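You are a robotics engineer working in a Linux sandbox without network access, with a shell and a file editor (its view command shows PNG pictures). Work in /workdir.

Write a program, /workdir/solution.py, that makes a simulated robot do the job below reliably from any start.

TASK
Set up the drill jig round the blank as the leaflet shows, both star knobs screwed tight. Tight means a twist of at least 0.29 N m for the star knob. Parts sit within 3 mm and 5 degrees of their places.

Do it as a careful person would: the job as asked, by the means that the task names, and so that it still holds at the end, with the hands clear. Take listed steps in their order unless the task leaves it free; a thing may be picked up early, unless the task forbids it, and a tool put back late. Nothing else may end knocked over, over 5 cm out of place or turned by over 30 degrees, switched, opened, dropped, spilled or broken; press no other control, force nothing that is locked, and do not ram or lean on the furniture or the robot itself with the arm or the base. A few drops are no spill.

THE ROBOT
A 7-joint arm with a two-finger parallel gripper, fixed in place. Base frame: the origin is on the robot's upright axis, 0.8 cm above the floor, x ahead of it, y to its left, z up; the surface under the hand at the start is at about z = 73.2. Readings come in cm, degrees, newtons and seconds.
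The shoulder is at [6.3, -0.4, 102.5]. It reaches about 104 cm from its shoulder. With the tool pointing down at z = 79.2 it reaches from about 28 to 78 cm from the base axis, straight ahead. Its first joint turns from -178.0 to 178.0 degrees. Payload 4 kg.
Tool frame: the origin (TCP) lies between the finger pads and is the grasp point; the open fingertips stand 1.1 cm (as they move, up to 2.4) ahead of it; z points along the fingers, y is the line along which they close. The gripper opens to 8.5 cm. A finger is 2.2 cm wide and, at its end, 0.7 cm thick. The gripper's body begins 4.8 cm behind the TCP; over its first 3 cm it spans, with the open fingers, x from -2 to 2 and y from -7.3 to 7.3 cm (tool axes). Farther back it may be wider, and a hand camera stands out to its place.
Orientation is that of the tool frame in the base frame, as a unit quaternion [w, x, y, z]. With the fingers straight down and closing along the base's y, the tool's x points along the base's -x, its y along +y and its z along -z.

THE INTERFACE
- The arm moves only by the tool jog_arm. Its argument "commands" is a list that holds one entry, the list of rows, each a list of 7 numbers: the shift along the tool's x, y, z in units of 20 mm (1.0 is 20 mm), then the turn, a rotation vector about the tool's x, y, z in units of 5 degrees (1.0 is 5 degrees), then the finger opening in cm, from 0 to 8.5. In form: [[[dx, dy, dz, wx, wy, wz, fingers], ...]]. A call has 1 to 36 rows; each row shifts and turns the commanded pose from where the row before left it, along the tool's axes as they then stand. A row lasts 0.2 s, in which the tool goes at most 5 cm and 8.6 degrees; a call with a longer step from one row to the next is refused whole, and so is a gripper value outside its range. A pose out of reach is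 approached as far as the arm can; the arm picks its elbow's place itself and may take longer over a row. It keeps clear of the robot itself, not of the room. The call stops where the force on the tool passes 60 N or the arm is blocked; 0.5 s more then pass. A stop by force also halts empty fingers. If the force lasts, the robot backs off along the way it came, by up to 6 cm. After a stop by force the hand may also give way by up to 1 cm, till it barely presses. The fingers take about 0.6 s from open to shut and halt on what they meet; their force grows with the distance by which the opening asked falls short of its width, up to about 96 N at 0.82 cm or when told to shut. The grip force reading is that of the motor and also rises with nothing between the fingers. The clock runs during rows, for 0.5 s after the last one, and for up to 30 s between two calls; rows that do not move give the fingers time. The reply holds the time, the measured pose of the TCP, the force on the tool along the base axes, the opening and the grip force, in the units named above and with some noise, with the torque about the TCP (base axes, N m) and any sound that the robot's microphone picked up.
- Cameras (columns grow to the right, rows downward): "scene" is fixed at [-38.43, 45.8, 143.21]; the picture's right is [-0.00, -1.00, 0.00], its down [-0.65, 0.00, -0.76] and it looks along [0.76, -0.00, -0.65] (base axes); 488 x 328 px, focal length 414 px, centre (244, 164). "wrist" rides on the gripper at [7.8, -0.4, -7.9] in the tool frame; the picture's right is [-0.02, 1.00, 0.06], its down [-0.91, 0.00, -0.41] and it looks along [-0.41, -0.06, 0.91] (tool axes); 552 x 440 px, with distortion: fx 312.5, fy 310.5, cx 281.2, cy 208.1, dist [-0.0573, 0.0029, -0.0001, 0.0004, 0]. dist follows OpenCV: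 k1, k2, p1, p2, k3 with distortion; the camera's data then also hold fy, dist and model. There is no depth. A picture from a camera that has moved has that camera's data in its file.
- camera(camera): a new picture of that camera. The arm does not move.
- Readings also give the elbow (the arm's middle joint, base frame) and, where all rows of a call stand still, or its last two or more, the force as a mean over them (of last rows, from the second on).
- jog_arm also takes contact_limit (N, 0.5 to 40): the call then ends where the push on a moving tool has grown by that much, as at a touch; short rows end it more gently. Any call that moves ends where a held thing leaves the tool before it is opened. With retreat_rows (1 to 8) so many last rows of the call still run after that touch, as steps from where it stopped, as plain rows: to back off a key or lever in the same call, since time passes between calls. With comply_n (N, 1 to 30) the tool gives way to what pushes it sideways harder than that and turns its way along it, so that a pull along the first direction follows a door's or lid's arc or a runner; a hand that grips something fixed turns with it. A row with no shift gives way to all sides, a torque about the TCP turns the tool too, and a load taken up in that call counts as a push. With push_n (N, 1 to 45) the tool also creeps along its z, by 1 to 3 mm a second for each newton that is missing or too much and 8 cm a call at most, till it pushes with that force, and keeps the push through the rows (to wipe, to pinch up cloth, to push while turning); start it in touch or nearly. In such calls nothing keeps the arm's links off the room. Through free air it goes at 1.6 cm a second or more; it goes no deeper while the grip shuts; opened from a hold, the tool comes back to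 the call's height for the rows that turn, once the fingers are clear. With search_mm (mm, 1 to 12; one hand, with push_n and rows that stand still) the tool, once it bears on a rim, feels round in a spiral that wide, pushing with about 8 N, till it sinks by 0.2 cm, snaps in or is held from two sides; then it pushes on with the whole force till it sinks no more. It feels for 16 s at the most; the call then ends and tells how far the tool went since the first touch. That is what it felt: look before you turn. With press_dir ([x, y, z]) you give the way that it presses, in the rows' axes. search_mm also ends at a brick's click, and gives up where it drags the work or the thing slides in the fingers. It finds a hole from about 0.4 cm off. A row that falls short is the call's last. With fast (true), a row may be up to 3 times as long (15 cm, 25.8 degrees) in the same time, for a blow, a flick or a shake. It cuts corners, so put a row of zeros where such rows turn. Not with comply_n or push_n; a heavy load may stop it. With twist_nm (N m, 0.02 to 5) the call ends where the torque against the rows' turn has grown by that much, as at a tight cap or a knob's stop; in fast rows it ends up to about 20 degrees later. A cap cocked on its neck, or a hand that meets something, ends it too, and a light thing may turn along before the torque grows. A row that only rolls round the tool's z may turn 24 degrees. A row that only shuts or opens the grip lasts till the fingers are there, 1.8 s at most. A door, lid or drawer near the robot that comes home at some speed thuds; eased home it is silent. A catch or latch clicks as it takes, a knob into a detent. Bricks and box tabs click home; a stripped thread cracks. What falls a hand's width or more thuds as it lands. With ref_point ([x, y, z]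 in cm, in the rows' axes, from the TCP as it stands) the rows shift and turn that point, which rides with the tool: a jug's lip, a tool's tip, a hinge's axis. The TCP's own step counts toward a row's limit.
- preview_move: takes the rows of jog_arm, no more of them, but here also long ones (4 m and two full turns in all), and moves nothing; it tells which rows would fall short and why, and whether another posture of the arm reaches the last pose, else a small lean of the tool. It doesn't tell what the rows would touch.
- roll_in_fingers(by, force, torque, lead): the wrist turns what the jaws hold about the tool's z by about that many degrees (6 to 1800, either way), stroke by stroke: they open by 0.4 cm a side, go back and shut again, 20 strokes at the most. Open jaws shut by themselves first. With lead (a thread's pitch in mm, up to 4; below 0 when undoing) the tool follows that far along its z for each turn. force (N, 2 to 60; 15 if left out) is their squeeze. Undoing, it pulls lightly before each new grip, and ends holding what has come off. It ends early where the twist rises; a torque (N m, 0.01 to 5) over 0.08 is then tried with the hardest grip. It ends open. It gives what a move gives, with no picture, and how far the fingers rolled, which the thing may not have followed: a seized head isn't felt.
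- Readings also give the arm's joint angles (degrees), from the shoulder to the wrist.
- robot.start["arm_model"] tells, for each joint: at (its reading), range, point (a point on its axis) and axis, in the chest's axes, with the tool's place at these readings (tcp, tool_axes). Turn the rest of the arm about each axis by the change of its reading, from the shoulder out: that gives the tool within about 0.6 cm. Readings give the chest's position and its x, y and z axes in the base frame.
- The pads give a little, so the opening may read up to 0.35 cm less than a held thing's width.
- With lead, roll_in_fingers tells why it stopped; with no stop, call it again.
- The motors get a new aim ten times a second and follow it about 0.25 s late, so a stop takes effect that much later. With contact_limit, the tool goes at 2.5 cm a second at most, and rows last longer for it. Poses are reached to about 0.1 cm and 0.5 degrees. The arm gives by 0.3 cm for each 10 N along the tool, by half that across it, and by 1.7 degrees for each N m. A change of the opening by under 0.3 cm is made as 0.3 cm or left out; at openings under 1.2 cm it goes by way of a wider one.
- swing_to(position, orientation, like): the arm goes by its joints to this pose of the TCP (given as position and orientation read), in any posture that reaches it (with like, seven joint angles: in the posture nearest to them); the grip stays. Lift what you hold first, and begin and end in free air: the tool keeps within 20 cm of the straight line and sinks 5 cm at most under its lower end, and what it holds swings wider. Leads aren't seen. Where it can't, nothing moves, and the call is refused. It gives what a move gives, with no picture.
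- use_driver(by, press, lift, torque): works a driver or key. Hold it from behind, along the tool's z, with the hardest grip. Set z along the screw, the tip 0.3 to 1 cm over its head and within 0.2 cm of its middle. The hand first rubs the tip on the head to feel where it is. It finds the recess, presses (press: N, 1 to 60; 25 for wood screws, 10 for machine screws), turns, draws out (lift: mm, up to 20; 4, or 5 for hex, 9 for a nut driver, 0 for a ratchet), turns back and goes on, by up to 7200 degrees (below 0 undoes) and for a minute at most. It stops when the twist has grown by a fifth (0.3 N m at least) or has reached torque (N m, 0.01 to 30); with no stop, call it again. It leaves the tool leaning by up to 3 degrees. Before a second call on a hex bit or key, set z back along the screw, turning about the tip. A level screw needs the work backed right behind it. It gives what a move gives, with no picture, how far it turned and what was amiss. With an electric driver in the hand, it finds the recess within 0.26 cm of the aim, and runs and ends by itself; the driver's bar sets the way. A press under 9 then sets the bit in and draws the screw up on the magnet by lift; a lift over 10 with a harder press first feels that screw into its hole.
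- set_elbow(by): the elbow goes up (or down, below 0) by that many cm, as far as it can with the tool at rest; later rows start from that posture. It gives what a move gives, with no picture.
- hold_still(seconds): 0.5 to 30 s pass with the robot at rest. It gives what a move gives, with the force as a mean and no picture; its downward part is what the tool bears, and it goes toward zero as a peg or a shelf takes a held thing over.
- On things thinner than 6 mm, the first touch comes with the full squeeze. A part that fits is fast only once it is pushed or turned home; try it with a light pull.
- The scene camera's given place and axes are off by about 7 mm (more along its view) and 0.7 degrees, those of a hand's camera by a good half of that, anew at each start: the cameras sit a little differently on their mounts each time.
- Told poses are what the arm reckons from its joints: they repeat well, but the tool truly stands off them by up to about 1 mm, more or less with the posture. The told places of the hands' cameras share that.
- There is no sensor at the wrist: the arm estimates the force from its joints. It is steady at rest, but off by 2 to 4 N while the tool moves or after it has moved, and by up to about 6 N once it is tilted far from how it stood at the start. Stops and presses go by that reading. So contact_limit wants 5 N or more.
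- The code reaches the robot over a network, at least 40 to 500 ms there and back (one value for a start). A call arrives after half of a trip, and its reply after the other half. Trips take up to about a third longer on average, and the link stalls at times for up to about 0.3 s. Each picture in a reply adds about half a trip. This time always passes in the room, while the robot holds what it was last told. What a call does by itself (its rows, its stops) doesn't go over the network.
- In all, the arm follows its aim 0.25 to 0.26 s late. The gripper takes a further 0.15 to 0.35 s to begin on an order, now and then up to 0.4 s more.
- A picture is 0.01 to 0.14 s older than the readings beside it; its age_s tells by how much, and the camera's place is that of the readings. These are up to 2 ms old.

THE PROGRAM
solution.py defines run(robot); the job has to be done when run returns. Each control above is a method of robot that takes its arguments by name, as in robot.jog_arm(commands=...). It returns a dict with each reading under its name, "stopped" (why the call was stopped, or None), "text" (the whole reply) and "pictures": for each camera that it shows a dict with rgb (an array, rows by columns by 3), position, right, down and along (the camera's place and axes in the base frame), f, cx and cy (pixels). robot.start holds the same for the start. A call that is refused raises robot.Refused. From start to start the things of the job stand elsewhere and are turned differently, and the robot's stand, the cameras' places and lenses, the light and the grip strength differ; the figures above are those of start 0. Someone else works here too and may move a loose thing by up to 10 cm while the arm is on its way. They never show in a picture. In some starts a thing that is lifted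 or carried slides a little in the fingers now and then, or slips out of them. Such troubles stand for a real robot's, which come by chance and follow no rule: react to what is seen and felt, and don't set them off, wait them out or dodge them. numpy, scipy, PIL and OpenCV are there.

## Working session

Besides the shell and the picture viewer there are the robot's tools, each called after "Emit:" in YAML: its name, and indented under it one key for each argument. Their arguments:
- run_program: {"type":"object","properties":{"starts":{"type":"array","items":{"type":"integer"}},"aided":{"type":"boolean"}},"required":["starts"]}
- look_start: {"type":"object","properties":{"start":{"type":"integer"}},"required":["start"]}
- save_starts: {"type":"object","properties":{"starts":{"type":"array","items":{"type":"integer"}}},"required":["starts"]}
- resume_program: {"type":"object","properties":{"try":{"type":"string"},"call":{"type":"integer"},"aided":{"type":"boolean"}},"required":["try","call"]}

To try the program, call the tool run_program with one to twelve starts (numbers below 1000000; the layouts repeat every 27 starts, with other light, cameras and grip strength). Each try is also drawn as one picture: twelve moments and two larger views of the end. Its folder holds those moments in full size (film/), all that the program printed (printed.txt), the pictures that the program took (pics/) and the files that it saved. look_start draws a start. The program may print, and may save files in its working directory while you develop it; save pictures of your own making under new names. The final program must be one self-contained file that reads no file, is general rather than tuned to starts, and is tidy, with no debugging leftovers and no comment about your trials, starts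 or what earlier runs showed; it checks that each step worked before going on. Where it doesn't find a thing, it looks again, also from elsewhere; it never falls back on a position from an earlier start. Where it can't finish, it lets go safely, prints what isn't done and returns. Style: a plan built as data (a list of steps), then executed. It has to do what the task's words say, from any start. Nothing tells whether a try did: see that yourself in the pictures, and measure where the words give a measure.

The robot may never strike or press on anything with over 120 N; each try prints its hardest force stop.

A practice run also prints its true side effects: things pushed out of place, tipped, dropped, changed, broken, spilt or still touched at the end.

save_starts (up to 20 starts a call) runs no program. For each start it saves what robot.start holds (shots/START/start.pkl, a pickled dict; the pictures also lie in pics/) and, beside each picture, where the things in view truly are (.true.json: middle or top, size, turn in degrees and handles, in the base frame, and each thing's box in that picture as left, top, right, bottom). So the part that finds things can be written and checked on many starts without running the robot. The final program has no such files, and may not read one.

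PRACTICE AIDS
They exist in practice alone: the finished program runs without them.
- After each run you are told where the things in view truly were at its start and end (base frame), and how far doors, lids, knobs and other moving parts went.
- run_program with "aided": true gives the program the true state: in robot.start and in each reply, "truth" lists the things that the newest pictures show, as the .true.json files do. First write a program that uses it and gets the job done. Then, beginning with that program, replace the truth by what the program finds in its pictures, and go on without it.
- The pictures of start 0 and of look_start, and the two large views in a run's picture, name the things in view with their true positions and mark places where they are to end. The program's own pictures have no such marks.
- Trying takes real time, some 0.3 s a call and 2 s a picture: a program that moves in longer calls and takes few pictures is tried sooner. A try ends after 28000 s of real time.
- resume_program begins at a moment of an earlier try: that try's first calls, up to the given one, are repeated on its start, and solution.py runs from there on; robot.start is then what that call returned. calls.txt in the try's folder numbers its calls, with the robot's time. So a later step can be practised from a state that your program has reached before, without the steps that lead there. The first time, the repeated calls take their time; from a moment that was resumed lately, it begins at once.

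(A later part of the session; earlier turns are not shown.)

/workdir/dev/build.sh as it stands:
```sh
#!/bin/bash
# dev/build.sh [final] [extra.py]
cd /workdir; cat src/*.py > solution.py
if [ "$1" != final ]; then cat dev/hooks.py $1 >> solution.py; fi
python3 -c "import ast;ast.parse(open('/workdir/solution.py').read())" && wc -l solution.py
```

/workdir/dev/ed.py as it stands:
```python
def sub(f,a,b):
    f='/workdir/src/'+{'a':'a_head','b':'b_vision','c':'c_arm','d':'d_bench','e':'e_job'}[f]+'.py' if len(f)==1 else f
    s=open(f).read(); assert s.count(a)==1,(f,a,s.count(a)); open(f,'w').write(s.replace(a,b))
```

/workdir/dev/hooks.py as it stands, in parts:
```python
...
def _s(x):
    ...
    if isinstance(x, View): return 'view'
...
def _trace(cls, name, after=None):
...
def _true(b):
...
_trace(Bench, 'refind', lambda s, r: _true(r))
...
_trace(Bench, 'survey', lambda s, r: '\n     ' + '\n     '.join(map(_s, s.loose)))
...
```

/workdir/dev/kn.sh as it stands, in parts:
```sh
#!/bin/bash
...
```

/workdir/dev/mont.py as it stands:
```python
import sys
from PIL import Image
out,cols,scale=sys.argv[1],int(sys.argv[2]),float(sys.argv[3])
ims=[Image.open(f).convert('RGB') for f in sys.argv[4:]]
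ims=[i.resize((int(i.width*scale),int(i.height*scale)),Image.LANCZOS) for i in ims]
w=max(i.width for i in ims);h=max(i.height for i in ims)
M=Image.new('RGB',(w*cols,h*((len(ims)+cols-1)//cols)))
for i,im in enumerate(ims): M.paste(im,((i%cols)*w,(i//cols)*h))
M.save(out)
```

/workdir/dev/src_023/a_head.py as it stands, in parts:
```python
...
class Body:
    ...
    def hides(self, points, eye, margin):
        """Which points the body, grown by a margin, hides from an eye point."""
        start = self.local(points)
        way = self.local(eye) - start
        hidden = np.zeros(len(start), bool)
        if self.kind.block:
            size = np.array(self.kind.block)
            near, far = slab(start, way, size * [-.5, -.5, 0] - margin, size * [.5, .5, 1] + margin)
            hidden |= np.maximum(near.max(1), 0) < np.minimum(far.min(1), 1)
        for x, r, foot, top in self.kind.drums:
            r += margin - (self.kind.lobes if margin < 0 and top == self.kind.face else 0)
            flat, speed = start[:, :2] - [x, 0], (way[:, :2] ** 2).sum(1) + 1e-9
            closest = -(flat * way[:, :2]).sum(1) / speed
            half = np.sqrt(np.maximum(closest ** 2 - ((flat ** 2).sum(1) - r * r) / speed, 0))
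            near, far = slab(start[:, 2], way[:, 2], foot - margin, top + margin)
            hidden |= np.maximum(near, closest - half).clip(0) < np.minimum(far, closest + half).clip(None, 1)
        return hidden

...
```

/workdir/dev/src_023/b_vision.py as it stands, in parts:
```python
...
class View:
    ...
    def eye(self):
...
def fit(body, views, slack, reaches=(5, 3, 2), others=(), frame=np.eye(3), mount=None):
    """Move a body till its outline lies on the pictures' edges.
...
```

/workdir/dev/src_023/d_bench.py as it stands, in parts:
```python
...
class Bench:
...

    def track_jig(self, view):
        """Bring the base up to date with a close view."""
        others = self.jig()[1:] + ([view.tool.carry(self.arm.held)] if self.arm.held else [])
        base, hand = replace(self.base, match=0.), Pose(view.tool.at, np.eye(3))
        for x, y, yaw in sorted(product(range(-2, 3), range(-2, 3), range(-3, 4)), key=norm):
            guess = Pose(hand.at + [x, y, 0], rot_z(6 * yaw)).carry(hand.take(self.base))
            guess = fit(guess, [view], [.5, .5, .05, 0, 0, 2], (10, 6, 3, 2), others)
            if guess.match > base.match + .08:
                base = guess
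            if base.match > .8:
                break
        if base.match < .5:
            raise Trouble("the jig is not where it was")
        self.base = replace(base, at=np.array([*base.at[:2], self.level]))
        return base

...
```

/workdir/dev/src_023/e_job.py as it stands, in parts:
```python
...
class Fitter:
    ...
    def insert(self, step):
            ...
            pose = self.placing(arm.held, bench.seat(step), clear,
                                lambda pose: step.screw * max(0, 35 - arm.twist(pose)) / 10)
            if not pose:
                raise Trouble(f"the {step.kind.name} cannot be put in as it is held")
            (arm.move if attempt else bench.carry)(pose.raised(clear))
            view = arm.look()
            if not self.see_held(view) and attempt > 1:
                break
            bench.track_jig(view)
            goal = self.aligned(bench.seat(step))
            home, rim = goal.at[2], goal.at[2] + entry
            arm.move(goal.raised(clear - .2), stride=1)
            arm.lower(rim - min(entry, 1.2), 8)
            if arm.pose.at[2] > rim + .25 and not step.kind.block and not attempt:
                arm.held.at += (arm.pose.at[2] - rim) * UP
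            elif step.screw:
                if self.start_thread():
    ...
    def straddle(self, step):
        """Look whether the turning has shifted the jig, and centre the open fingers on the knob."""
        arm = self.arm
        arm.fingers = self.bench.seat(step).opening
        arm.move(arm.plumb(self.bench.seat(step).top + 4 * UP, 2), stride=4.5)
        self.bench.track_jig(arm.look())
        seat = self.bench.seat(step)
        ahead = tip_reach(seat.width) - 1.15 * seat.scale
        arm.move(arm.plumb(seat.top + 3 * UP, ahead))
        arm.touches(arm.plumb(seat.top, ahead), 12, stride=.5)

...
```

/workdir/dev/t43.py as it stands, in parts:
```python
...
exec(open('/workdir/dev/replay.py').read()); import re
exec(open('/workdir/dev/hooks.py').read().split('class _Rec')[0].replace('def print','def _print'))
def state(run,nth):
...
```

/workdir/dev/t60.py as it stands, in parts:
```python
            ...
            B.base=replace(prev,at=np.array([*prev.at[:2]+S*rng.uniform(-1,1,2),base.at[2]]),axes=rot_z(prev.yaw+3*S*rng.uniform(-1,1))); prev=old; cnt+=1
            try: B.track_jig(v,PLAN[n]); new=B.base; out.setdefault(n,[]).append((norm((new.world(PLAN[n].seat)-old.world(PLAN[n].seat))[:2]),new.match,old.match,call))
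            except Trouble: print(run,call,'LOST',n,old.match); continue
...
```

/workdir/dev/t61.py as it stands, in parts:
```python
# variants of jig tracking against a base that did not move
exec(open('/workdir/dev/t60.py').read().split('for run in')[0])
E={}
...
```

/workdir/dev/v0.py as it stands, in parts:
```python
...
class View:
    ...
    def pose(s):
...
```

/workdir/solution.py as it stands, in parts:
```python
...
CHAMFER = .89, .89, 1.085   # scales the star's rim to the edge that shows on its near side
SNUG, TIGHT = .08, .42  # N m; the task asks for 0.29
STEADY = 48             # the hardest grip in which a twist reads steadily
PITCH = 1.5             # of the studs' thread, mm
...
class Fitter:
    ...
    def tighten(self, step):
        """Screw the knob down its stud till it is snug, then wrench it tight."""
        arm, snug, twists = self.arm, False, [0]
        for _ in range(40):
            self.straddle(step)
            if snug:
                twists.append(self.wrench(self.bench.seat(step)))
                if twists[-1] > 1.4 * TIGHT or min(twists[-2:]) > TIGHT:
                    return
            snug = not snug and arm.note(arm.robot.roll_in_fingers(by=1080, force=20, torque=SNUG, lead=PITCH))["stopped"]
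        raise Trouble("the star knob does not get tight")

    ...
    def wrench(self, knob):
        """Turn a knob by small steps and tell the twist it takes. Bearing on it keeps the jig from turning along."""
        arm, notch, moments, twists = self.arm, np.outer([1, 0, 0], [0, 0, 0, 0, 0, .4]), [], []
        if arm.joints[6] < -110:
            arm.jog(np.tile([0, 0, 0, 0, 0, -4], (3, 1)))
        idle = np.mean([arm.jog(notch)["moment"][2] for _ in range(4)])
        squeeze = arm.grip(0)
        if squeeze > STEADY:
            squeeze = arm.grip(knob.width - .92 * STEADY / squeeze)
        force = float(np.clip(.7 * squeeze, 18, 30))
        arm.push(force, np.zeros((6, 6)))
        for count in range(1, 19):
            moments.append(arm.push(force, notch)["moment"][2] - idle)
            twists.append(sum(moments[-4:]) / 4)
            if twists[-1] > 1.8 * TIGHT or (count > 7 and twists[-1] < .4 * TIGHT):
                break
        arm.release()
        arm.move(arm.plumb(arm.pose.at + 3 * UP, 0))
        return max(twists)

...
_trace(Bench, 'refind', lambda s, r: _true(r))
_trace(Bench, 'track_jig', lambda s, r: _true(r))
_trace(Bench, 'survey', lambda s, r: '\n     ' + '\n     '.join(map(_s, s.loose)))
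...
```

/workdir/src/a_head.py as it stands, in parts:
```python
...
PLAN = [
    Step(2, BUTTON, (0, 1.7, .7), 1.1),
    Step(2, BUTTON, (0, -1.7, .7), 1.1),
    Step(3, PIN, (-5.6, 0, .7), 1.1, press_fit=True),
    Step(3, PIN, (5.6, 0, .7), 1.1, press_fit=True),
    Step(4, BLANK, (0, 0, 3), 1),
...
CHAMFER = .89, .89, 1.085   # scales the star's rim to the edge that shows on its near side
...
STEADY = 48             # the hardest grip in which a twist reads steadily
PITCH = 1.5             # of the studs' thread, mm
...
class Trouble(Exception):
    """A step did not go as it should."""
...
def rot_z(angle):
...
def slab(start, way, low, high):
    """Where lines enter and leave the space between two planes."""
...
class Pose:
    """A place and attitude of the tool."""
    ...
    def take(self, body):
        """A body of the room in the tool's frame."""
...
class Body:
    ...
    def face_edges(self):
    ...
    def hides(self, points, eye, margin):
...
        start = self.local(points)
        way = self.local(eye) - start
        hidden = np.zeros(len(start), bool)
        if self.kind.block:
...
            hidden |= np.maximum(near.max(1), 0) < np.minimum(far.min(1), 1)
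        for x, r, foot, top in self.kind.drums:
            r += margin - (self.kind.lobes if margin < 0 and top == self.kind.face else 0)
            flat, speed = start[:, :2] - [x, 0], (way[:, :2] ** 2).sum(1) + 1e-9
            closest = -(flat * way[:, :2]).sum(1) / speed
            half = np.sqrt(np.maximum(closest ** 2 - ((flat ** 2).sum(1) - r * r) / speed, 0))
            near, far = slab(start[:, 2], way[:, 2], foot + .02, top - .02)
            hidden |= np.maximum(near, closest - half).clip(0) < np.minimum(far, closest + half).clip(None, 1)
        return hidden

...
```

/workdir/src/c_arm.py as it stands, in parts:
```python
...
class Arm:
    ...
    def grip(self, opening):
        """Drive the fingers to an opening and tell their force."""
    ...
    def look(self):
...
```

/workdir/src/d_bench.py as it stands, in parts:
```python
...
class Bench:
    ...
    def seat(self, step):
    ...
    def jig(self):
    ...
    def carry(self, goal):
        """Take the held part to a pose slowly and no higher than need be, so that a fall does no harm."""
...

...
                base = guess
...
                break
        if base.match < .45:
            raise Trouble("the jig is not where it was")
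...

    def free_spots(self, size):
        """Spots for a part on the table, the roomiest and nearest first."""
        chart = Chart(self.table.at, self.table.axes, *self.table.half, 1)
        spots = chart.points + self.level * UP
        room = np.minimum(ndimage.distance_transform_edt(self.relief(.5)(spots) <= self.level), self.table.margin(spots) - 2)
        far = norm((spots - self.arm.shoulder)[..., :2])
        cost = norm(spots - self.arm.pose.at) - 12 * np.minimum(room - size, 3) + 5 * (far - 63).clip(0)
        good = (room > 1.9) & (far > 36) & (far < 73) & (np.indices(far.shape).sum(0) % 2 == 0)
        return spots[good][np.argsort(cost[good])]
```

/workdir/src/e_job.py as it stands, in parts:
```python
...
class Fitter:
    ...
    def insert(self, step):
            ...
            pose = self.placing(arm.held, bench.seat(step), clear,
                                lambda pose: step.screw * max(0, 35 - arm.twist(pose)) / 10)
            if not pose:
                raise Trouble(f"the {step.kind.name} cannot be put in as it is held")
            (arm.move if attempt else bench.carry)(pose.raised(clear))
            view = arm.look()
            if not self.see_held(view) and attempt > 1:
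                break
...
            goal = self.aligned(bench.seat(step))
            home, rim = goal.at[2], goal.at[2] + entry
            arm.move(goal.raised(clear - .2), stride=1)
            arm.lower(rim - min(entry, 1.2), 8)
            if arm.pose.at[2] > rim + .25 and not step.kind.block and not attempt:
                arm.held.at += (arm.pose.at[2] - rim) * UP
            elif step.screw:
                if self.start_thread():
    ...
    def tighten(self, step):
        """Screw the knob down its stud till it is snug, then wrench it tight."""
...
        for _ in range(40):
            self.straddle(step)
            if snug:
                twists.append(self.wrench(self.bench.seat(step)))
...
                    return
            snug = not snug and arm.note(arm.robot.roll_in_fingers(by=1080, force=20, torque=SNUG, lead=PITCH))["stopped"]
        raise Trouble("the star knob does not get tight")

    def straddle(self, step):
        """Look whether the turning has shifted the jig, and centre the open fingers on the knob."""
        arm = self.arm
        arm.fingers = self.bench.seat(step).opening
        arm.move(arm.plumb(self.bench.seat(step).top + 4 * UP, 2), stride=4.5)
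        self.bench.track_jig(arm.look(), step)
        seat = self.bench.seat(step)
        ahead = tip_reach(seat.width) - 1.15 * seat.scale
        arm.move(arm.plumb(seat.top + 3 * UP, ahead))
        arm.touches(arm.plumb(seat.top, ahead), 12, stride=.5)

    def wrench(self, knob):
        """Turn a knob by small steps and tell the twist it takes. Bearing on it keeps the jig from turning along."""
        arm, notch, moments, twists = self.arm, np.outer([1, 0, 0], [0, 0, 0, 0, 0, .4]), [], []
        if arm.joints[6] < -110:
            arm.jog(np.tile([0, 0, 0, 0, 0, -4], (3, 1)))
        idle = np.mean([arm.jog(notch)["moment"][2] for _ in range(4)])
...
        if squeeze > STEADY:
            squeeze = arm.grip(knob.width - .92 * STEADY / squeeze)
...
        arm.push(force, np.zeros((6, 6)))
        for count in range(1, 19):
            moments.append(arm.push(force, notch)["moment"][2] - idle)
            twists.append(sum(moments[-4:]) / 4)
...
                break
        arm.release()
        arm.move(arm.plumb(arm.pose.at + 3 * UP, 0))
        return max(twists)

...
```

```bash
cd /workdir && cat > /tmp/e.py <<'EOF'
exec(open('dev/ed.py').read())
sub('a','''        """Which points the body, grown by a margin, hides from an eye point."""''','''        """Which points the body, widened by a margin, hides from an eye point."""''')
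sub('a','''            size = np.array(self.kind.block)
            near, far = slab(start, way, size * [-.5, -.5, 0] - margin, size * [.5, .5, 1] + margin)''','''            size, grown = np.array(self.kind.block), [margin, margin, -.02]
            near, far = slab(start, way, size * [-.5, -.5, 0] - grown, size * [.5, .5, 1] + grown)''')
sub('a','foot - margin, top + margin)','foot + .02, top - .02)')
s=open('src/d_bench.py').read()
a=s.index('    def track_jig(self, view):'); b=s.index('    def free_spots(')
s=s[:a]+'''    def track_jig(self, view, step):
        """Bring the base up to date with a close view of it and of the parts on it."""
        others = self.jig()[1:] + [view.tool.carry(self.arm.held) if self.arm.held else self.seat(step)]
        marks = tuple(self.seat(done).face_edges() + [*done.seat, 0, 0, 0] for done in self.done if not done.screw)
        base = jig = replace(self.base, match=0., marks=marks)
        hand = Pose(view.tool.at, np.eye(3))
        for count, (x, y, yaw) in enumerate(sorted(product(range(-2, 3), range(-2, 3), range(-3, 4)), key=norm)):
            guess = Pose(hand.at + [x, y, 0], rot_z(6 * yaw)).carry(hand.take(jig))
            guess = fit(guess, [view], [.5, .5, .05, 0, 0, 2], (10, 6, 4, 3, 2), others)
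            if guess.match > base.match + .03:
                base = guess
            if base.match > max(.6, .8 - count / 100):
                break
        if base.match < .45:
            raise Trouble("the jig is not where it was")
        self.base = replace(base, at=np.array([*base.at[:2], self.level]), marks=())

'''+s[b:]
open('src/d_bench.py','w').write(s)
s=open('src/e_job.py').read()
s=s.replace('bench.track_jig(view)','bench.track_jig(view, step)').replace('track_jig(arm.look())','track_jig(arm.look(), step)')
open('src/e_job.py','w').write(s)
sub('e','''        arm, snug, twists = self.arm, False, [0]''','''        arm, snug, twists = self.arm, False, []''')
sub('e','''                if twists[-1] > 1.4 * TIGHT or min(twists[-2:]) > TIGHT:''','''                if any(min(twists[-count:]) > TIGHT + DOUBT / count for count in range(1, len(twists) + 1)):''')
sub('e','''        squeeze = arm.grip(0)
        if squeeze > STEADY:''','''        squeeze, height = arm.grip(0), arm.pose.at[2]
        if abs(arm.opening - knob.width) > .38:
            raise Trouble("the fingers missed the star knob")
        if squeeze > STEADY:''')
sub('e','force = float(np.clip(.7 * squeeze, 18, 30))','force = float(np.clip(squeeze - 20, 12, 30))')
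sub('e','''            if twists[-1] > 1.8 * TIGHT or (count > 7 and twists[-1] < .4 * TIGHT):''','''            if twists[-1] > TIGHT + 1.5 * DOUBT or (count > 7 and twists[-1] < TIGHT / 2) or arm.pose.at[2] < height - 1:''')
sub('a','''SNUG, TIGHT = .08, .42  # N m; the task asks for 0.29
''','''SNUG, TIGHT = .08, .29  # twists of a knob, N m
DOUBT = .3              # allowed for the error of a twist that is felt only once
''')
sub('dev/hooks.py',"_trace(Bench, 'track_jig', lambda s, r: _true(r))","_trace(Bench, 'track_jig', lambda s, r: _s(s.base) + _true(s.base))")
sub('dev/t60.py','new=B.track_jig(v);','B.track_jig(v,PLAN[n]); new=B.base;')
EOF
python3 /tmp/e.py; grep -n "hides(" src/*.py | cut -c1-130; sed -i 's/(1\[89\]|\[23\]\[0-9\])/(1[2-9]|[23][0-9])/' dev/kn.sh; sed -i "s/k.get('push_n',0)>=18/k.get('push_n',0)>=12/" dev/t58.py
(python3 dev/t60.py 0.1 024/210 024/200 024/201 024/202 024/203 024/204 > /tmp/o1 2>&1 & python3 dev/t60.py 0.1 024/205 024/206 024/207 024/208 024/209 024/211 > /tmp/o2 2>&1; wait; cat /tmp/o1 /tmp/o2 | cut -c1-200)
```

```text
src/a_head.py:302:        return edges[spread & ~self.hides(self.world(edges[:, :3]), eye, -.02)]
src/a_head.py:304:    def hides(self, points, eye, margin):
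src/b_vision.py:170:                seen &= ~other.hides(points, view.eye, .12)
src/b_vision.py:513:        unhidden = [view for view in views if all(other.hides(body.skin(), view.eye, 0).mean() < .4 for other 
024/210 0.05s 0:2/80 1:0/85 2:4/91 3:0/88 4:0/96 5:1/95 6:0/97 7:6/98 8:5/83 9:4/82 10:3/81 11:2/82 12:10/71 13:1/85 14:11/71 15:22/78 [645, 650, 672, 677, 710, 739, 744, 766]
024/200 0.16s 0:0/85 1:0/90 2:1/92 3:0/86 4:3/96 5:1/95 6:1/94 7:1/95 8:2/89 9:5/87 10:9/81 11:8/81 12:14/69 13:2/82 14:15/55 15:24/77 [279, 285, 315, 320, 497, 518]
024/201 0.05s 0:0/81 1:0/84 2:0/90 3:1/78 4:0/100 5:1/96 6:1/92 7:2/93 8:3/87 9:6/82 10:4/81 11:7/80 12:3/81 13:2/77 14:14/74 15:10/72 [296]
024/202 0.03s 0:0/89 1:0/93 2:0/90 3:0/91 4:0/99 5:1/96 6:1/97 7:7/99 8:2/91 9:2/84 10:3/85 11:3/84 12:1/87 13:2/87 14:23/76 15:4/79 [318, 328]
024/203 0.04s 0:0/89 1:0/93 2:0/93 3:0/91 4:0/99 5:4/95 6:1/98 7:7/97 8:1/92 9:4/87 10:3/85 11:4/85 12:10/73 13:1/84 14:24/75 15:10/81 [316, 321]
024/204 0.04s 0:0/84 1:0/94 2:0/92 3:0/89 4:9/99 5:2/95 6:0/95 7:4/98 8:0/92 9:2/87 10:7/85 11:8/85 12:16/75 13:1/84 14:13/75 15:3/81 [290, 296, 317]
024/205 0.06s 0:0/82 1:1/88 2:8/84 3:0/88 4:2/98 5:1/92 6:0/93 7:4/98 8:2/79 9:0/96 10:14/80 11:23/82 12:4/66 13:1/78 14:4/72 15:4/74 [296, 303, 309]
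024/206 0.03s 0:0/76 1:1/86 2:3/90 3:0/88 4:0/88 5:1/92 6:0/96 7:11/96 8:7/88 9:7/86 10:5/84 11:5/81 12:8/90 13:3/90 14:6/76 15:6/78 []
024/207 0.04s 0:0/81 1:0/92 2:0/92 3:0/89 4:2/99 5:1/98 6:1/95 7:4/98 8:3/90 9:2/89 10:6/87 11:1/87 12:3/77 13:1/87 14:8/74 15:4/75 []
024/208 0.04s 0:0/83 1:1/90 2:0/85 3:0/90 4:0/98 5:4/83 6:1/89 7:6/86 8:7/88 9:2/85 10:5/77 11:1/78 12:1/83 13:2/80 14:7/72 15:4/74 []
024/209 0.06s 0:0/83 1:0/90 2:0/88 3:0/94 4:3/99 5:2/85 6:1/96 7:1/97 8:4/86 9:1/78 10:3/81 11:1/75 12:4/65 13:1/81 14:4/69 15:7/74 []
024/211 0.04s 0:0/84 1:1/93 2:0/91 3:0/95 4:0/99 5:2/96 6:0/91 7:15/97 8:3/88 9:6/84 10:6/85 11:6/84 12:13/71 13:1/89 14:11/75 15:4/76 [190, 249]
```

```bash
cd /workdir; dev/build.sh && timeout 500 python3 dev/t13.py 0 14 2>&1 | tail -4 | cut -c1-200
```

```text
1838 solution.py
  File "<string>", line 28, in close_on
  File "<string>", line 1473, in close_on
  File "<string>", line 1079, in grip
KeyError: 'grasp_force'
```

```bash
cd /workdir && grep -n "opening" dev/fake.py | cut -c1-200 | head; grep -n "track_jig\|wrench\|tighten" dev/fake.py dev/t13.py dev/t27.py | cut -c1-200
```

```text
19:        return {'position':s.pose.at,'orientation':[w,x,y,z],'opening':s.op,'joint angles':[0,0,0,0,0,0,s.j7],'text':'','stopped':None}
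```

```bash
cd /workdir && sed -i "s/'opening':s.op,/'opening':s.op,'grasp_force':40.,/" dev/fake.py && timeout 550 python3 dev/t13.py 0 14 2>&1 | tail -4 | cut -c1-200; python3 -m pyflakes solution.py 2>&1 | head
```

```text
0 pin:t12 283s cpu 9s
14 blank:t16 | bush:t28,STAGE 306s cpu 11s
python3.13: No module named pyflakes
```

Emit:
run_program:
  starts: [212,213,214,215,216,217,218,219,220,221,222,223]

```text
start 212: the program ran to its end; ended at 1454 s after 521 calls; force stops 0; side effects: none; picture: runs/025_start212/film.png
truly, at the start (base frame, cm): jig base middle [43.2, 48.6, 78.2], turned -54.0 degrees; locating pin middle [36.1, 42.5, 76.2], turned 168.0 degrees; rest button middle [48.4, 19.8, 75.7], turned -19.0 degrees; locating pin middle [24.1, 73.6, 76.2], turned 166.0 degrees; rest button middle [19.1, 70.3, 75.7], turned 26.0 degrees; aluminium blank middle [30.5, 73.0, 75.1], turned -63.0 degrees; bush plate middle [34.0, 33.2, 76.1], turned 125.0 degrees; gold drill bush middle [28.3, 65.4, 75.7], turned 178.0 degrees; black drill bush middle [58.9, 37.9, 75.7], turned 113.0 degrees; black drill bush middle [22.2, 45.2, 75.7], turned -22.0 degrees; gold drill bush middle [43.5, 61.5, 75.7], turned -59.0 degrees; spacer middle [25.2, 60.0, 76.0], turned -153.0 degrees; thick washer middle [54.9, 29.8, 76.3], turned 122.0 degrees; spacer middle [28.2, 52.2, 76.0], turned 126.0 degrees; thick washer middle [57.1, 21.8, 76.3], turned 84.0 degrees; star knob middle [54.6, 46.8, 76.1], turned 127.0 degrees
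truly, at the end (base frame, cm): jig base middle [43.8, 46.5, 78.2], turned -58.0 degrees; aluminium blank middle [43.8, 46.6, 78.2], turned -58.0 degrees; bush plate middle [43.8, 46.5, 79.9], turned 122.0 degrees; gold drill bush middle [41.5, 50.2, 80.4], turned 168.0 degrees; black drill bush middle [44.6, 45.3, 80.4], turned -150.0 degrees; black drill bush middle [43.1, 47.7, 80.4], turned 28.0 degrees; gold drill bush middle [46.2, 42.8, 80.4], turned -8.0 degrees; spacer middle [38.8, 54.4, 77.9], turned -105.0 degrees; thick washer middle [48.7, 38.7, 80.7], turned -166.0 degrees; thick washer middle [38.8, 54.4, 80.7], turned 143.0 degrees; star knob middle [38.8, 54.4, 82.6], turned 143.0 degrees; star knob middle [48.7, 38.7, 82.6], turned 74.0 degrees; drill jig leaflet middle [60.7, 60.5, 88.2], turned -51.0 degrees; plate rest middle [33.5, 35.0, 75.0], turned -45.0 degrees; pin rail middle [15.8, 59.0, 75.1], turned -52.0 degrees; washer pegs middle [56.0, 25.8, 75.5], turned -76.0 degrees
Picture 3 of the leaflet: the locating pin is not where it was.
The jig is set up and both knobs are tight.

start 213: the program ran to its end; ended at 1217 s after 454 calls; force stops 0; side effects: none; picture: runs/025_start213/film.png
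truly, at the start (base frame, cm): jig base middle [57.5, 32.7, 77.7], turned -70.0 degrees; locating pin middle [71.2, 5.5, 75.7], turned -47.0 degrees; rest button middle [45.5, 45.0, 75.3], turned -105.0 degrees; locating pin middle [45.9, 39.3, 75.7], turned 99.0 degrees; rest button middle [45.8, 61.2, 75.3], turned -62.0 degrees; aluminium blank middle [53.8, 52.1, 74.7], turned -43.0 degrees; bush plate middle [43.4, 26.5, 75.9], turned 100.0 degrees; gold drill bush middle [67.4, 63.0, 75.3], turned -152.0 degrees; black drill bush middle [39.2, 38.3, 75.3], turned -157.0 degrees; black drill bush middle [35.0, 48.6, 75.3], turned -14.0 degrees; gold drill bush middle [84.0, 11.1, 75.3], turned -46.0 degrees; spacer middle [64.5, 14.7, 75.6], turned -154.0 degrees; thick washer middle [54.7, 10.6, 75.8], turned 97.0 degrees; spacer middle [47.1, 50.8, 75.6], turned 30.0 degrees; thick washer middle [57.5, 2.8, 75.8], turned -84.0 degrees; star knob middle [50.5, 2.0, 75.7], turned 154.0 degrees
truly, at the end (base frame, cm): jig base middle [57.7, 32.7, 77.7], turned -71.0 degrees; aluminium blank middle [57.7, 32.7, 77.6], turned -71.0 degrees; bush plate middle [57.7, 32.7, 79.3], turned 109.0 degrees; gold drill bush middle [59.1, 28.9, 79.7], turned -83.0 degrees; black drill bush middle [58.1, 31.5, 79.7], turned -84.0 degrees; black drill bush middle [57.3, 34.1, 79.7], turned 55.0 degrees; gold drill bush middle [56.4, 36.6, 79.7], turned -22.0 degrees; spacer middle [60.6, 24.5, 77.3], turned -61.0 degrees; thick washer middle [60.5, 24.4, 80.0], turned 158.0 degrees; thick washer middle [54.8, 41.0, 80.0], turned -22.0 degrees; star knob middle [54.8, 41.0, 81.8], turned 35.0 degrees; star knob middle [60.5, 24.5, 81.8], turned -117.0 degrees; plate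 rest middle [45.9, 25.7, 74.8], turned -75.0 degrees; drill jig leaflet middle [78.4, 40.9, 86.7], turned -74.0 degrees; pin rail middle [38.9, 51.8, 75.9], turned -75.0 degrees; washer pegs middle [56.1, 6.5, 75.0], turned -71.0 degrees
The jig is set up and both knobs are tight.

start 214: the program ran to its end; ended at 1538 s after 536 calls; force stops 0; side effects: none; picture: runs/025_start214/film.png
truly, at the start (base frame, cm): jig base middle [49.7, 42.7, 78.5], turned -49.0 degrees; locating pin middle [18.7, 58.9, 76.6], turned -153.0 degrees; rest button middle [38.9, 40.8, 76.1], turned 10.0 degrees; locating pin middle [26.0, 40.6, 76.6], turned 57.0 degrees; rest button middle [70.2, 23.3, 76.1], turned 113.0 degrees; aluminium blank middle [36.5, 56.3, 75.6], turned -136.0 degrees; bush plate middle [36.6, 33.3, 76.7], turned -54.0 degrees; gold drill bush middle [46.4, 24.3, 76.1], turned -73.0 degrees; black drill bush middle [36.9, 45.3, 76.1], turned 173.0 degrees; black drill bush middle [30.0, 66.5, 76.1], turned 66.0 degrees; gold drill bush middle [40.3, 69.5, 76.1], turned -154.0 degrees; spacer middle [26.8, 54.9, 76.4], turned 165.0 degrees; thick washer middle [56.3, 26.7, 76.7], turned -5.0 degrees; spacer middle [31.0, 61.0, 76.4], turned -129.0 degrees; thick washer middle [63.6, 24.9, 76.7], turned -20.0 degrees; star knob middle [55.6, 13.3, 76.5], turned -33.0 degrees
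truly, at the end (base frame, cm): 
Picture 5 of the leaflet: the spacer left the fingers.
Picture 7 of the leaflet: the black bush left the fingers.
The jig is set up and both knobs are tight.

start 215: the program ran to its end; ended at 1143 s after 433 calls; force stops 0; side effects: none; picture: runs/025_start215/film.png
truly, at the start (base frame, cm): jig base middle [57.8, 30.2, 78.6], turned -37.0 degrees; locating pin middle [50.1, 10.4, 76.6], turned -10.0 degrees; rest button middle [57.6, 10.2, 76.1], turned 12.0 degrees; locating pin middle [80.8, 17.7, 76.6], turned 95.0 degrees; rest button middle [38.1, 51.2, 76.1], turned -148.0 degrees; aluminium blank middle [52.6, 67.3, 75.6], turned 21.0 degrees; bush plate middle [40.2, 28.2, 76.6], turned 140.0 degrees; gold drill bush middle [54.8, 20.9, 76.1], turned 22.0 degrees; black drill bush middle [41.3, 42.5, 76.1], turned -71.0 degrees; black drill bush middle [41.3, 58.7, 76.1], turned -45.0 degrees; gold drill bush middle [41.8, 48.0, 76.1], turned -139.0 degrees; spacer middle [57.7, 2.1, 76.4], turned 57.0 degrees; thick washer middle [68.9, 17.7, 76.8], turned -58.0 degrees; spacer middle [51.8, 53.4, 76.4], turned 32.0 degrees; thick washer middle [71.6, 10.1, 76.8], turned -98.0 degrees; star knob middle [48.7, 45.5, 76.5], turned -4.0 degrees
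truly, at the end (base frame, cm): jig base middle [57.8, 30.2, 78.6], turned -37.0 degrees; aluminium blank middle [57.8, 30.2, 78.5], turned -38.0 degrees; bush plate middle [57.8, 30.3, 80.2], turned 143.0 degrees; gold drill bush middle [61.1, 27.8, 80.6], turned 22.0 degrees; black drill bush middle [58.9, 29.5, 80.6], turned -166.0 degrees; black drill bush middle [56.7, 31.2, 80.6], turned 37.0 degrees; gold drill bush middle [54.5, 32.8, 80.6], turned -151.0 degrees; thick washer middle [64.8, 24.8, 80.9], turned -57.0 degrees; thick washer middle [50.8, 35.6, 80.9], turned -99.0 degrees; star knob middle [64.8, 24.8, 82.7], turned 46.0 degrees; star knob middle [50.8, 35.6, 82.7], turned 127.0 degrees; plate rest middle [42.4, 28.0, 75.6], turned -55.0 degrees; drill jig leaflet middle [72.6, 47.9, 87.6], turned -56.0 degrees; pin rail middle [28.0, 46.5, 76.7], turned -59.0 degrees; washer pegs middle [70.3, 13.9, 76.0], turned -70.0 degrees
Picture 6 of the leaflet: the bush plate left the fingers.
The jig is set up and both knobs are tight.

start 216: the program ran to its end; ended at 1038 s after 425 calls; force stops 0; side effects: none; picture: runs/025_start216/film.png
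truly, at the start (base frame, cm): jig base middle [42.3, 53.0, 76.7], turned -41.0 degrees; locating pin middle [69.6, 44.5, 74.8], turned -61.0 degrees; rest button middle [5.5, 62.1, 74.3], turned 57.0 degrees; locating pin middle [27.7, 57.7, 74.8], turned -15.0 degrees; rest button middle [56.0, 45.5, 74.3], turned -102.0 degrees; aluminium blank middle [15.4, 72.7, 73.8], turned 39.0 degrees; bush plate middle [36.2, 44.5, 74.9], turned 138.0 degrees; gold drill bush middle [26.8, 63.6, 74.3], turned -7.0 degrees; black drill bush middle [44.7, 30.4, 74.3], turned 65.0 degrees; black drill bush middle [49.2, 31.2, 74.3], turned 178.0 degrees; gold drill bush middle [41.7, 63.1, 74.3], turned 85.0 degrees; spacer middle [41.2, 66.6, 74.7], turned -61.0 degrees; thick washer middle [51.3, 39.3, 75.0], turned 126.0 degrees; spacer middle [19.1, 64.9, 74.7], turned -161.0 degrees; thick washer middle [55.8, 32.2, 75.0], turned -77.0 degrees; star knob middle [28.1, 69.0, 74.7], turned -165.0 degrees
truly, at the end (base frame, cm): jig base middle [42.2, 53.1, 76.7], turned -41.0 degrees; aluminium blank middle [42.3, 53.1, 76.6], turned 138.0 degrees; bush plate middle [42.3, 53.2, 78.2], turned 138.0 degrees; gold drill bush middle [39.4, 55.8, 78.6], turned -25.0 degrees; black drill bush middle [41.3, 54.0, 78.6], turned 168.0 degrees; black drill bush middle [43.2, 52.3, 78.6], turned -79.0 degrees; gold drill bush middle [45.2, 50.6, 78.6], turned 80.0 degrees; spacer middle [48.6, 47.6, 76.3], turned -176.0 degrees; thick washer middle [48.5, 47.6, 78.9], turned 120.0 degrees; thick washer middle [36.0, 58.7, 78.9], turned -12.0 degrees; star knob middle [48.6, 47.5, 80.6], turned -37.0 degrees; star knob middle [35.9, 58.7, 80.6], turned -43.0 degrees; plate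 rest middle [35.9, 43.4, 73.9], turned -59.0 degrees; drill jig leaflet middle [54.2, 72.5, 86.9], turned -41.0 degrees; pin rail middle [12.5, 60.8, 73.9], turned -41.0 degrees; washer pegs middle [53.6, 35.8, 74.2], turned -57.0 degrees
The jig is set up and both knobs are tight.

start 217: the program ran to its end; ended at 1403 s after 556 calls; force stops 0; side effects: dj rail was pushed out of place; picture: runs/025_start217/film.png
truly, at the start (base frame, cm): jig base middle [43.3, 42.0, 78.8], turned -34.0 degrees; locating pin middle [19.6, 55.8, 76.7], turned -147.0 degrees; rest button middle [8.2, 48.9, 76.2], turned 41.0 degrees; locating pin middle [38.8, 57.4, 76.7], turned 134.0 degrees; rest button middle [43.5, 32.0, 76.2], turned -40.0 degrees; aluminium blank middle [58.7, 24.3, 75.6], turned -38.0 degrees; bush plate middle [36.6, 30.4, 76.6], turned -41.0 degrees; gold drill bush middle [67.2, 18.8, 76.2], turned -5.0 degrees; black drill bush middle [53.4, 15.8, 76.2], turned -45.0 degrees; black drill bush middle [28.6, 56.9, 76.2], turned 87.0 degrees; gold drill bush middle [25.8, 53.8, 76.2], turned 45.0 degrees; spacer middle [22.5, 63.8, 76.5], turned 45.0 degrees; thick washer middle [34.5, 61.0, 76.6], turned -44.0 degrees; spacer middle [22.1, 59.2, 76.5], turned -154.0 degrees; thick washer middle [28.0, 66.8, 76.6], turned 126.0 degrees; star knob middle [59.6, 35.8, 76.6], turned 139.0 degrees
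truly, at the end (base frame, cm): jig base middle [40.4, 42.1, 78.8], turned -55.0 degrees; rest button middle [41.9, 43.2, 76.9], turned 12.0 degrees; aluminium blank middle [40.4, 42.1, 78.8], turned -55.0 degrees; bush plate middle [40.4, 42.0, 80.6], turned -55.0 degrees; gold drill bush middle [37.8, 45.7, 81.1], turned 15.0 degrees; black drill bush middle [39.6, 43.3, 81.1], turned -111.0 degrees; black drill bush middle [41.3, 40.8, 81.1], turned -40.0 degrees; gold drill bush middle [43.0, 38.4, 81.1], turned 1.0 degrees; thick washer middle [45.9, 34.2, 81.4], turned -122.0 degrees; spacer middle [45.9, 34.1, 78.5], turned 82.0 degrees; thick washer middle [34.8, 50.0, 81.4], turned 152.0 degrees; star knob middle [45.9, 34.2, 83.4], turned 102.0 degrees; star knob middle [34.9, 50.0, 83.4], turned -57.0 degrees; plate rest middle [29.4, 40.4, 75.5], turned -63.0 degrees; washer pegs middle [31.2, 63.9, 75.8], turned 139.0 degrees; drill jig leaflet middle [59.0, 57.0, 88.8], turned -45.0 degrees
Picture 9 of the leaflet: the star knob is +0.3 cm off its height.
The jig is set up and both knobs are tight.

start 218: the program ran to its end; ended at 1173 s after 443 calls; force stops 0; side effects: none; picture: runs/025_start218/film.png
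truly, at the start (base frame, cm): jig base middle [33.9, 54.3, 78.0], turned -47.0 degrees; locating pin middle [7.6, 76.2, 76.0], turned -172.0 degrees; rest button middle [41.8, 28.6, 75.4], turned -97.0 degrees; locating pin middle [16.1, 77.3, 76.0], turned -96.0 degrees; rest button middle [-4.0, 57.4, 75.4], turned 132.0 degrees; aluminium blank middle [46.5, 36.9, 74.9], turned 157.0 degrees; bush plate middle [21.4, 40.7, 75.9], turned 159.0 degrees; gold drill bush middle [14.7, 58.3, 75.4], turned -42.0 degrees; black drill bush middle [51.1, 43.9, 75.4], turned -33.0 degrees; black drill bush middle [11.5, 61.8, 75.4], turned -8.0 degrees; gold drill bush middle [20.1, 54.3, 75.4], turned -144.0 degrees; spacer middle [30.0, 45.7, 75.8], turned 52.0 degrees; thick washer middle [15.0, 65.8, 75.9], turned 136.0 degrees; spacer middle [35.0, 31.2, 75.8], turned 47.0 degrees; thick washer middle [9.4, 71.5, 75.9], turned -55.0 degrees; star knob middle [46.5, 23.8, 75.9], turned 35.0 degrees
truly, at the end (base frame, cm): jig base middle [33.7, 54.2, 78.0], turned -47.0 degrees; aluminium blank middle [33.7, 54.2, 78.0], turned -47.0 degrees; bush plate middle [33.7, 54.2, 79.7], turned 133.0 degrees; gold drill bush middle [30.7, 57.4, 80.2], turned -69.0 degrees; black drill bush middle [34.7, 53.2, 80.2], turned 53.0 degrees; black drill bush middle [32.7, 55.3, 80.2], turned 88.0 degrees; gold drill bush middle [36.7, 51.0, 80.2], turned -155.0 degrees; spacer middle [40.0, 47.3, 77.7], turned 120.0 degrees; thick washer middle [40.0, 47.3, 80.5], turned 164.0 degrees; thick washer middle [27.4, 61.1, 80.5], turned -7.0 degrees; star knob middle [27.4, 61.1, 82.4], turned -63.0 degrees; star knob middle [40.0, 47.3, 82.4], turned -164.0 degrees; drill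 jig leaflet middle [44.7, 69.7, 88.6], turned -37.0 degrees; washer pegs middle [12.2, 68.6, 75.1], turned 133.0 degrees; plate rest middle [22.3, 41.6, 74.8], turned -28.0 degrees; pin rail middle [3.7, 55.6, 74.9], turned -37.0 degrees
The jig is set up and both knobs are tight.

start 219: the program ran to its end; ended at 1303 s after 513 calls; force stops 0; side effects: none; picture: runs/025_start219/film.png
truly, at the start (base frame, cm): jig base middle [33.3, 50.5, 77.5], turned -22.0 degrees; locating pin middle [5.7, 69.6, 75.6], turned 81.0 degrees; rest button middle [4.7, 51.6, 75.1], turned -20.0 degrees; locating pin middle [12.5, 59.3, 75.6], turned 26.0 degrees; rest button middle [4.4, 64.6, 75.1], turned 172.0 degrees; aluminium blank middle [16.7, 69.6, 74.6], turned -54.0 degrees; bush plate middle [25.1, 40.1, 75.7], turned -15.0 degrees; gold drill bush middle [29.5, 64.6, 75.1], turned -137.0 degrees; black drill bush middle [10.2, 62.1, 75.1], turned 76.0 degrees; black drill bush middle [34.0, 32.0, 75.1], turned 159.0 degrees; gold drill bush middle [16.4, 49.7, 75.1], turned 81.0 degrees; spacer middle [42.3, 55.9, 75.4], turned 66.0 degrees; thick washer middle [46.3, 32.8, 75.7], turned 109.0 degrees; spacer middle [18.0, 55.6, 75.4], turned -108.0 degrees; thick washer middle [51.0, 27.1, 75.7], turned -42.0 degrees; star knob middle [34.4, 62.4, 75.5], turned -19.0 degrees
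truly, at the end (base frame, cm): jig base middle [33.3, 50.4, 77.5], turned -23.0 degrees; aluminium blank middle [33.3, 50.5, 77.5], turned 157.0 degrees; bush plate middle [33.3, 50.5, 79.1], turned -23.0 degrees; gold drill bush middle [29.6, 52.0, 79.5], turned -91.0 degrees; black drill bush middle [32.1, 51.0, 79.5], turned -20.0 degrees; black drill bush middle [34.6, 49.9, 79.5], turned 88.0 degrees; gold drill bush middle [37.1, 48.9, 79.5], turned 45.0 degrees; spacer middle [41.4, 47.0, 77.2], turned 31.0 degrees; thick washer middle [41.3, 47.0, 79.8], turned -180.0 degrees; spacer middle [25.3, 53.9, 77.2], turned 0.0 degrees; thick washer middle [25.4, 53.8, 79.8], turned 33.0 degrees; star knob middle [41.3, 47.0, 81.6], turned 175.0 degrees; star knob middle [25.3, 53.8, 81.6], turned -38.0 degrees; plate rest middle [24.7, 41.5, 74.6], turned -34.0 degrees; pin rail middle [6.6, 57.5, 74.6], turned -40.0 degrees; drill jig leaflet middle [48.6, 69.1, 88.0], turned -40.0 degrees
Picture 2 of the leaflet: the rest button is not where it was.
The jig is set up and both knobs are tight.

start 220: the program ran to its end; ended at 1412 s after 518 calls; force stops 0; side effects: none; picture: runs/025_start220/film.png
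truly, at the start (base frame, cm): jig base middle [56.3, 22.6, 78.6], turned -79.0 degrees; locating pin middle [39.0, 28.7, 76.5], turned 47.0 degrees; rest button middle [48.9, -10.9, 76.0], turned -22.0 degrees; locating pin middle [33.2, 36.9, 76.5], turned 113.0 degrees; rest button middle [66.3, 18.7, 76.0], turned 83.0 degrees; aluminium blank middle [54.3, 0.8, 75.4], turned -97.0 degrees; bush plate middle [44.6, 17.7, 76.4], turned 88.0 degrees; gold drill bush middle [46.7, -1.7, 76.0], turned -146.0 degrees; black drill bush middle [58.8, 48.3, 76.0], turned -48.0 degrees; black drill bush middle [64.9, 25.2, 76.0], turned 37.0 degrees; gold drill bush middle [43.8, 41.8, 76.0], turned -145.0 degrees; spacer middle [61.7, 2.3, 76.3], turned 93.0 degrees; thick washer middle [56.9, 40.8, 76.4], turned -163.0 degrees; spacer middle [54.8, 54.7, 76.3], turned -102.0 degrees; thick washer middle [48.6, 38.3, 76.4], turned 10.0 degrees; star knob middle [44.5, 48.8, 76.4], turned 64.0 degrees
truly, at the end (base frame, cm): jig base middle [56.2, 22.6, 78.6], turned -79.0 degrees; aluminium blank middle [56.3, 22.6, 78.5], turned -79.0 degrees; bush plate middle [56.3, 22.6, 80.3], turned 101.0 degrees; gold drill bush middle [55.4, 26.9, 80.8], turned -117.0 degrees; black drill bush middle [56.0, 24.1, 80.8], turned 4.0 degrees; black drill bush middle [56.5, 21.2, 80.8], turned 76.0 degrees; gold drill bush middle [57.1, 18.3, 80.8], turned -152.0 degrees; thick washer middle [54.4, 31.9, 81.1], turned 177.0 degrees; spacer middle [54.4, 31.9, 78.2], turned -48.0 degrees; thick washer middle [58.0, 13.3, 81.1], turned -69.0 degrees; star knob middle [54.4, 31.8, 83.0], turned 135.0 degrees; star knob middle [58.1, 13.3, 83.0], turned 95.0 degrees; washer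 pegs middle [52.7, 39.5, 75.6], turned -163.0 degrees; drill jig leaflet middle [77.1, 26.3, 87.5], turned -76.0 degrees; plate rest middle [44.5, 14.9, 75.3], turned -94.0 degrees; pin rail middle [36.8, 43.1, 75.4], turned -79.0 degrees
Picture 3 of the leaflet: the locating pin left the fingers.
Picture 5 of the leaflet: the spacer is not where it was.
The jig is set up and both knobs are tight.

start 221: the program ran to its end; ended at 1404 s after 502 calls; force stops 0; side effects: none; picture: runs/025_start221/film.png
truly, at the start (base frame, cm): jig base middle [40.9, 50.1, 77.6], turned -35.0 degrees; locating pin middle [31.8, 64.9, 75.6], turned 142.0 degrees; rest button middle [18.7, 58.7, 75.1], turned 162.0 degrees; locating pin middle [22.3, 60.6, 75.6], turned 135.0 degrees; rest button middle [26.6, 54.9, 75.1], turned 71.0 degrees; aluminium blank middle [22.3, 69.8, 74.6], turned -29.0 degrees; bush plate middle [27.3, 39.1, 75.6], turned 140.0 degrees; gold drill bush middle [36.5, 82.2, 75.1], turned -18.0 degrees; black drill bush middle [18.5, 64.3, 75.1], turned -139.0 degrees; black drill bush middle [60.2, 37.9, 75.1], turned 77.0 degrees; gold drill bush middle [38.6, 42.2, 75.1], turned 89.0 degrees; spacer middle [31.5, 47.6, 75.5], turned -35.0 degrees; thick washer middle [47.3, 35.6, 75.8], turned 145.0 degrees; spacer middle [45.7, 21.3, 75.5], turned -168.0 degrees; thick washer middle [54.7, 32.1, 75.8], turned -35.0 degrees; star knob middle [41.6, 37.5, 75.6], turned -49.0 degrees
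truly, at the end (base frame, cm): jig base middle [40.9, 50.1, 77.6], turned -35.0 degrees; aluminium blank middle [40.9, 50.1, 77.6], turned 145.0 degrees; bush plate middle [40.9, 50.1, 79.3], turned -35.0 degrees; gold drill bush middle [37.4, 52.6, 79.8], turned -40.0 degrees; black drill bush middle [39.7, 51.0, 79.8], turned -76.0 degrees; black drill bush middle [42.1, 49.3, 79.8], turned -174.0 degrees; gold drill bush middle [44.4, 47.7, 79.8], turned 66.0 degrees; thick washer middle [48.3, 44.8, 80.1], turned 50.0 degrees; spacer middle [33.5, 55.3, 77.3], turned 150.0 degrees; thick washer middle [33.4, 55.2, 80.1], turned -10.0 degrees; star knob middle [48.3, 44.9, 81.9], turned -151.0 degrees; star knob middle [33.4, 55.3, 81.9], turned -94.0 degrees; plate rest middle [28.3, 41.1, 74.6], turned -53.0 degrees; drill jig leaflet middle [54.9, 63.4, 86.8], turned -44.0 degrees; pin rail middle [12.6, 58.8, 75.8], turned -46.0 degrees; washer pegs middle [51.0, 33.8, 74.9], turned -25.0 degrees
Picture 2 of the leaflet: the rest button is not where it was.
The jig is set up and both knobs are tight.

start 222: the program ran to its end; ended at 1289 s after 452 calls; force stops 0; side effects: none; picture: runs/025_start222/film.png
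truly, at the start (base frame, cm): jig base middle [37.1, 42.5, 78.5], turned 152.0 degrees; locating pin middle [4.5, 46.7, 76.5], turned -108.0 degrees; rest button middle [11.6, 51.0, 76.0], turned -157.0 degrees; locating pin middle [16.2, 66.9, 76.5], turned 129.0 degrees; rest button middle [24.8, 50.1, 76.0], turned -74.0 degrees; aluminium blank middle [21.6, 58.2, 75.4], turned -142.0 degrees; bush plate middle [27.9, 29.1, 76.5], turned 148.0 degrees; gold drill bush middle [33.8, 56.9, 76.0], turned 147.0 degrees; black drill bush middle [47.6, 16.7, 76.0], turned 177.0 degrees; black drill bush middle [17.0, 73.5, 76.0], turned -74.0 degrees; gold drill bush middle [11.8, 56.9, 76.0], turned 38.0 degrees; spacer middle [49.4, 34.0, 76.3], turned 6.0 degrees; thick washer middle [50.2, 24.4, 76.6], turned 97.0 degrees; spacer middle [16.4, 49.7, 76.3], turned -118.0 degrees; thick washer middle [53.8, 17.5, 76.6], turned -64.0 degrees; star knob middle [68.7, 37.4, 76.4], turned 170.0 degrees
truly, at the end (base frame, cm): jig base middle [37.1, 42.4, 78.5], turned 151.0 degrees; aluminium blank middle [37.1, 42.5, 78.4], turned 151.0 degrees; bush plate middle [37.1, 42.5, 80.1], turned 151.0 degrees; gold drill bush middle [40.8, 40.4, 80.6], turned 90.0 degrees; black drill bush middle [38.4, 41.8, 80.6], turned 123.0 degrees; black drill bush middle [35.9, 43.2, 80.6], turned -7.0 degrees; gold drill bush middle [33.4, 44.5, 80.6], turned 9.0 degrees; spacer middle [29.2, 46.8, 78.1], turned -44.0 degrees; thick washer middle [29.2, 46.8, 80.9], turned 14.0 degrees; star knob middle [29.2, 46.8, 82.7], turned 21.0 degrees; star knob middle [45.0, 38.0, 82.7], turned 102.0 degrees; plate rest middle [29.8, 29.8, 75.4], turned -34.0 degrees; drill jig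 leaflet middle [48.5, 62.5, 88.6], turned -37.0 degrees; pin rail middle [7.5, 48.2, 75.5], turned -38.0 degrees; washer pegs middle [52.0, 20.9, 75.8], turned -62.0 degrees
Picture 3 of the leaflet: the locating pin is not where it was.
The jig is set up and both knobs are tight.

start 223: the program ran to its end; ended at 1267 s after 459 calls; force stops 0; side effects: none; picture: runs/025_start223/film.png
truly, at the start (base frame, cm): jig base middle [53.6, 38.6, 77.5], turned -72.0 degrees; locating pin middle [37.8, 60.2, 75.5], turned -163.0 degrees; rest button middle [24.1, 45.3, 75.0], turned -134.0 degrees; locating pin middle [58.0, 24.1, 75.5], turned 4.0 degrees; rest button middle [68.8, 13.6, 75.0], turned 25.0 degrees; aluminium blank middle [36.7, 66.7, 74.5], turned -168.0 degrees; bush plate middle [42.2, 25.0, 75.7], turned 118.0 degrees; gold drill bush middle [42.3, 43.7, 75.0], turned -150.0 degrees; black drill bush middle [48.5, 68.9, 75.0], turned -81.0 degrees; black drill bush middle [42.1, 39.2, 75.0], turned -80.0 degrees; gold drill bush middle [43.0, 58.1, 75.0], turned 52.0 degrees; spacer middle [38.3, 52.5, 75.4], turned -122.0 degrees; thick washer middle [55.7, 14.8, 75.6], turned -63.0 degrees; spacer middle [49.1, 29.0, 75.4], turned -151.0 degrees; thick washer middle [60.9, 9.4, 75.6], turned 112.0 degrees; star knob middle [54.5, 2.1, 75.4], turned 42.0 degrees
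truly, at the end (base frame, cm): jig base middle [53.6, 38.5, 77.5], turned -71.0 degrees; aluminium blank middle [53.6, 38.5, 77.4], turned -70.0 degrees; bush plate middle [53.6, 38.5, 79.1], turned 109.0 degrees; gold drill bush middle [55.0, 34.7, 79.5], turned -167.0 degrees; black drill bush middle [53.1, 39.8, 79.5], turned 0.0 degrees; black drill bush middle [54.1, 37.3, 79.5], turned -18.0 degrees; gold drill bush middle [52.2, 42.4, 79.5], turned 30.0 degrees; thick washer middle [56.6, 30.2, 79.8], turned -52.0 degrees; spacer middle [56.5, 30.2, 77.1], turned -71.0 degrees; thick washer middle [50.7, 46.8, 79.8], turned 102.0 degrees; star knob middle [50.7, 46.8, 81.6], turned -138.0 degrees; star knob middle [56.5, 30.2, 81.6], turned -169.0 degrees; drill jig leaflet middle [70.1, 49.8, 88.0], turned -60.0 degrees; plate rest middle [40.8, 27.2, 74.6], turned -54.0 degrees; pin rail middle [28.8, 51.6, 74.5], turned -55.0 degrees; washer pegs middle [58.3, 12.2, 74.8], turned -45.0 degrees
The jig is set up and both knobs are tight.
```

```bash
cd /workdir; cp -r src dev/src_025; dev/kn.sh 025 | cut -c1-420; python3 dev/mont.py /tmp/a.png 3 .75 $(ls runs/025_start217/film/* | sed -n '1p;4p;6p;8p;10p;12p'); ls runs/025_start217/film | tr '\n' ' '
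```

```text
212: T r r (0.4,0) r! W8=0.08 r! (0.4,-2) W16=0.50 (1.1,-0) r! W7=0.75 h0.09 | T r r r! W17=0.74 h0.20 | 
213: T r r r! W8=0.06 r! W18=0.84 h0.14 | T r r r! W18=0.59 h0.19 | 
214: T r r r! W17=0.76 h0.11 | T r r r! W18=0.69 h0.25 | T r! W4=0.93 h0.22 | T r! W10=0.86 h0.05 | 
215: T r r r! W16=0.79 h0.04 | T r r r! W18=0.62 h0.01 | 
216: T r r r! W18=0.68 h0.07 | T r r r! W8=0.11 r! W15=0.78 h0.15 | 
217: T r r r r! W8=0.08 r! W6=0.76 h0.14 | T r r r r! W12=0.43 r! (0.7,1) W6=0.75 (0.6,-2) h0.20 | T r! (0.7,-1) W6=0.84 h0.26 | T r! (0.6,-2) W5=0.83 (0.5,-3) h0.28 | [the star knob is +0.3 cm off its height.] T r! (0.5,-4) W9=0.82 (0.9,-8) h-0.09 | 
218: T r r r! W13=0.81 h0.05 | T r r r! W16=0.76 h0.13 | 
219: T r r r! W18=0.57 r! W7=0.79 h0.05 | T r r r! W18=0.78 h-0.01 | 
220: T r r r! W8=0.20 r! W10=0.76 h0.08 | T r r r! W8=0.05 r! W7=0.77 h0.13 | 
221: T r r r! W18=0.55 r! W11=0.59 h0.08 | T r r r! W16=0.82 h0.12 | 
222: T r r r! W18=0.40 r! W4=0.80 h0.09 | T r r r! W16=0.74 h0.12 | 
223: T r r r! W17=0.77 h0.01 | T r r r r! W8=0.02 r! W9=0.74 h0.10 | 
00_0s.png 01_35s.png 02_98s.png 03_129s.png 04_183s.png 05_257s.png 06_357s.png 07_496s.png 08_832s.png 09_1029s.png 10_1218s.png 11_1403s.png 
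```

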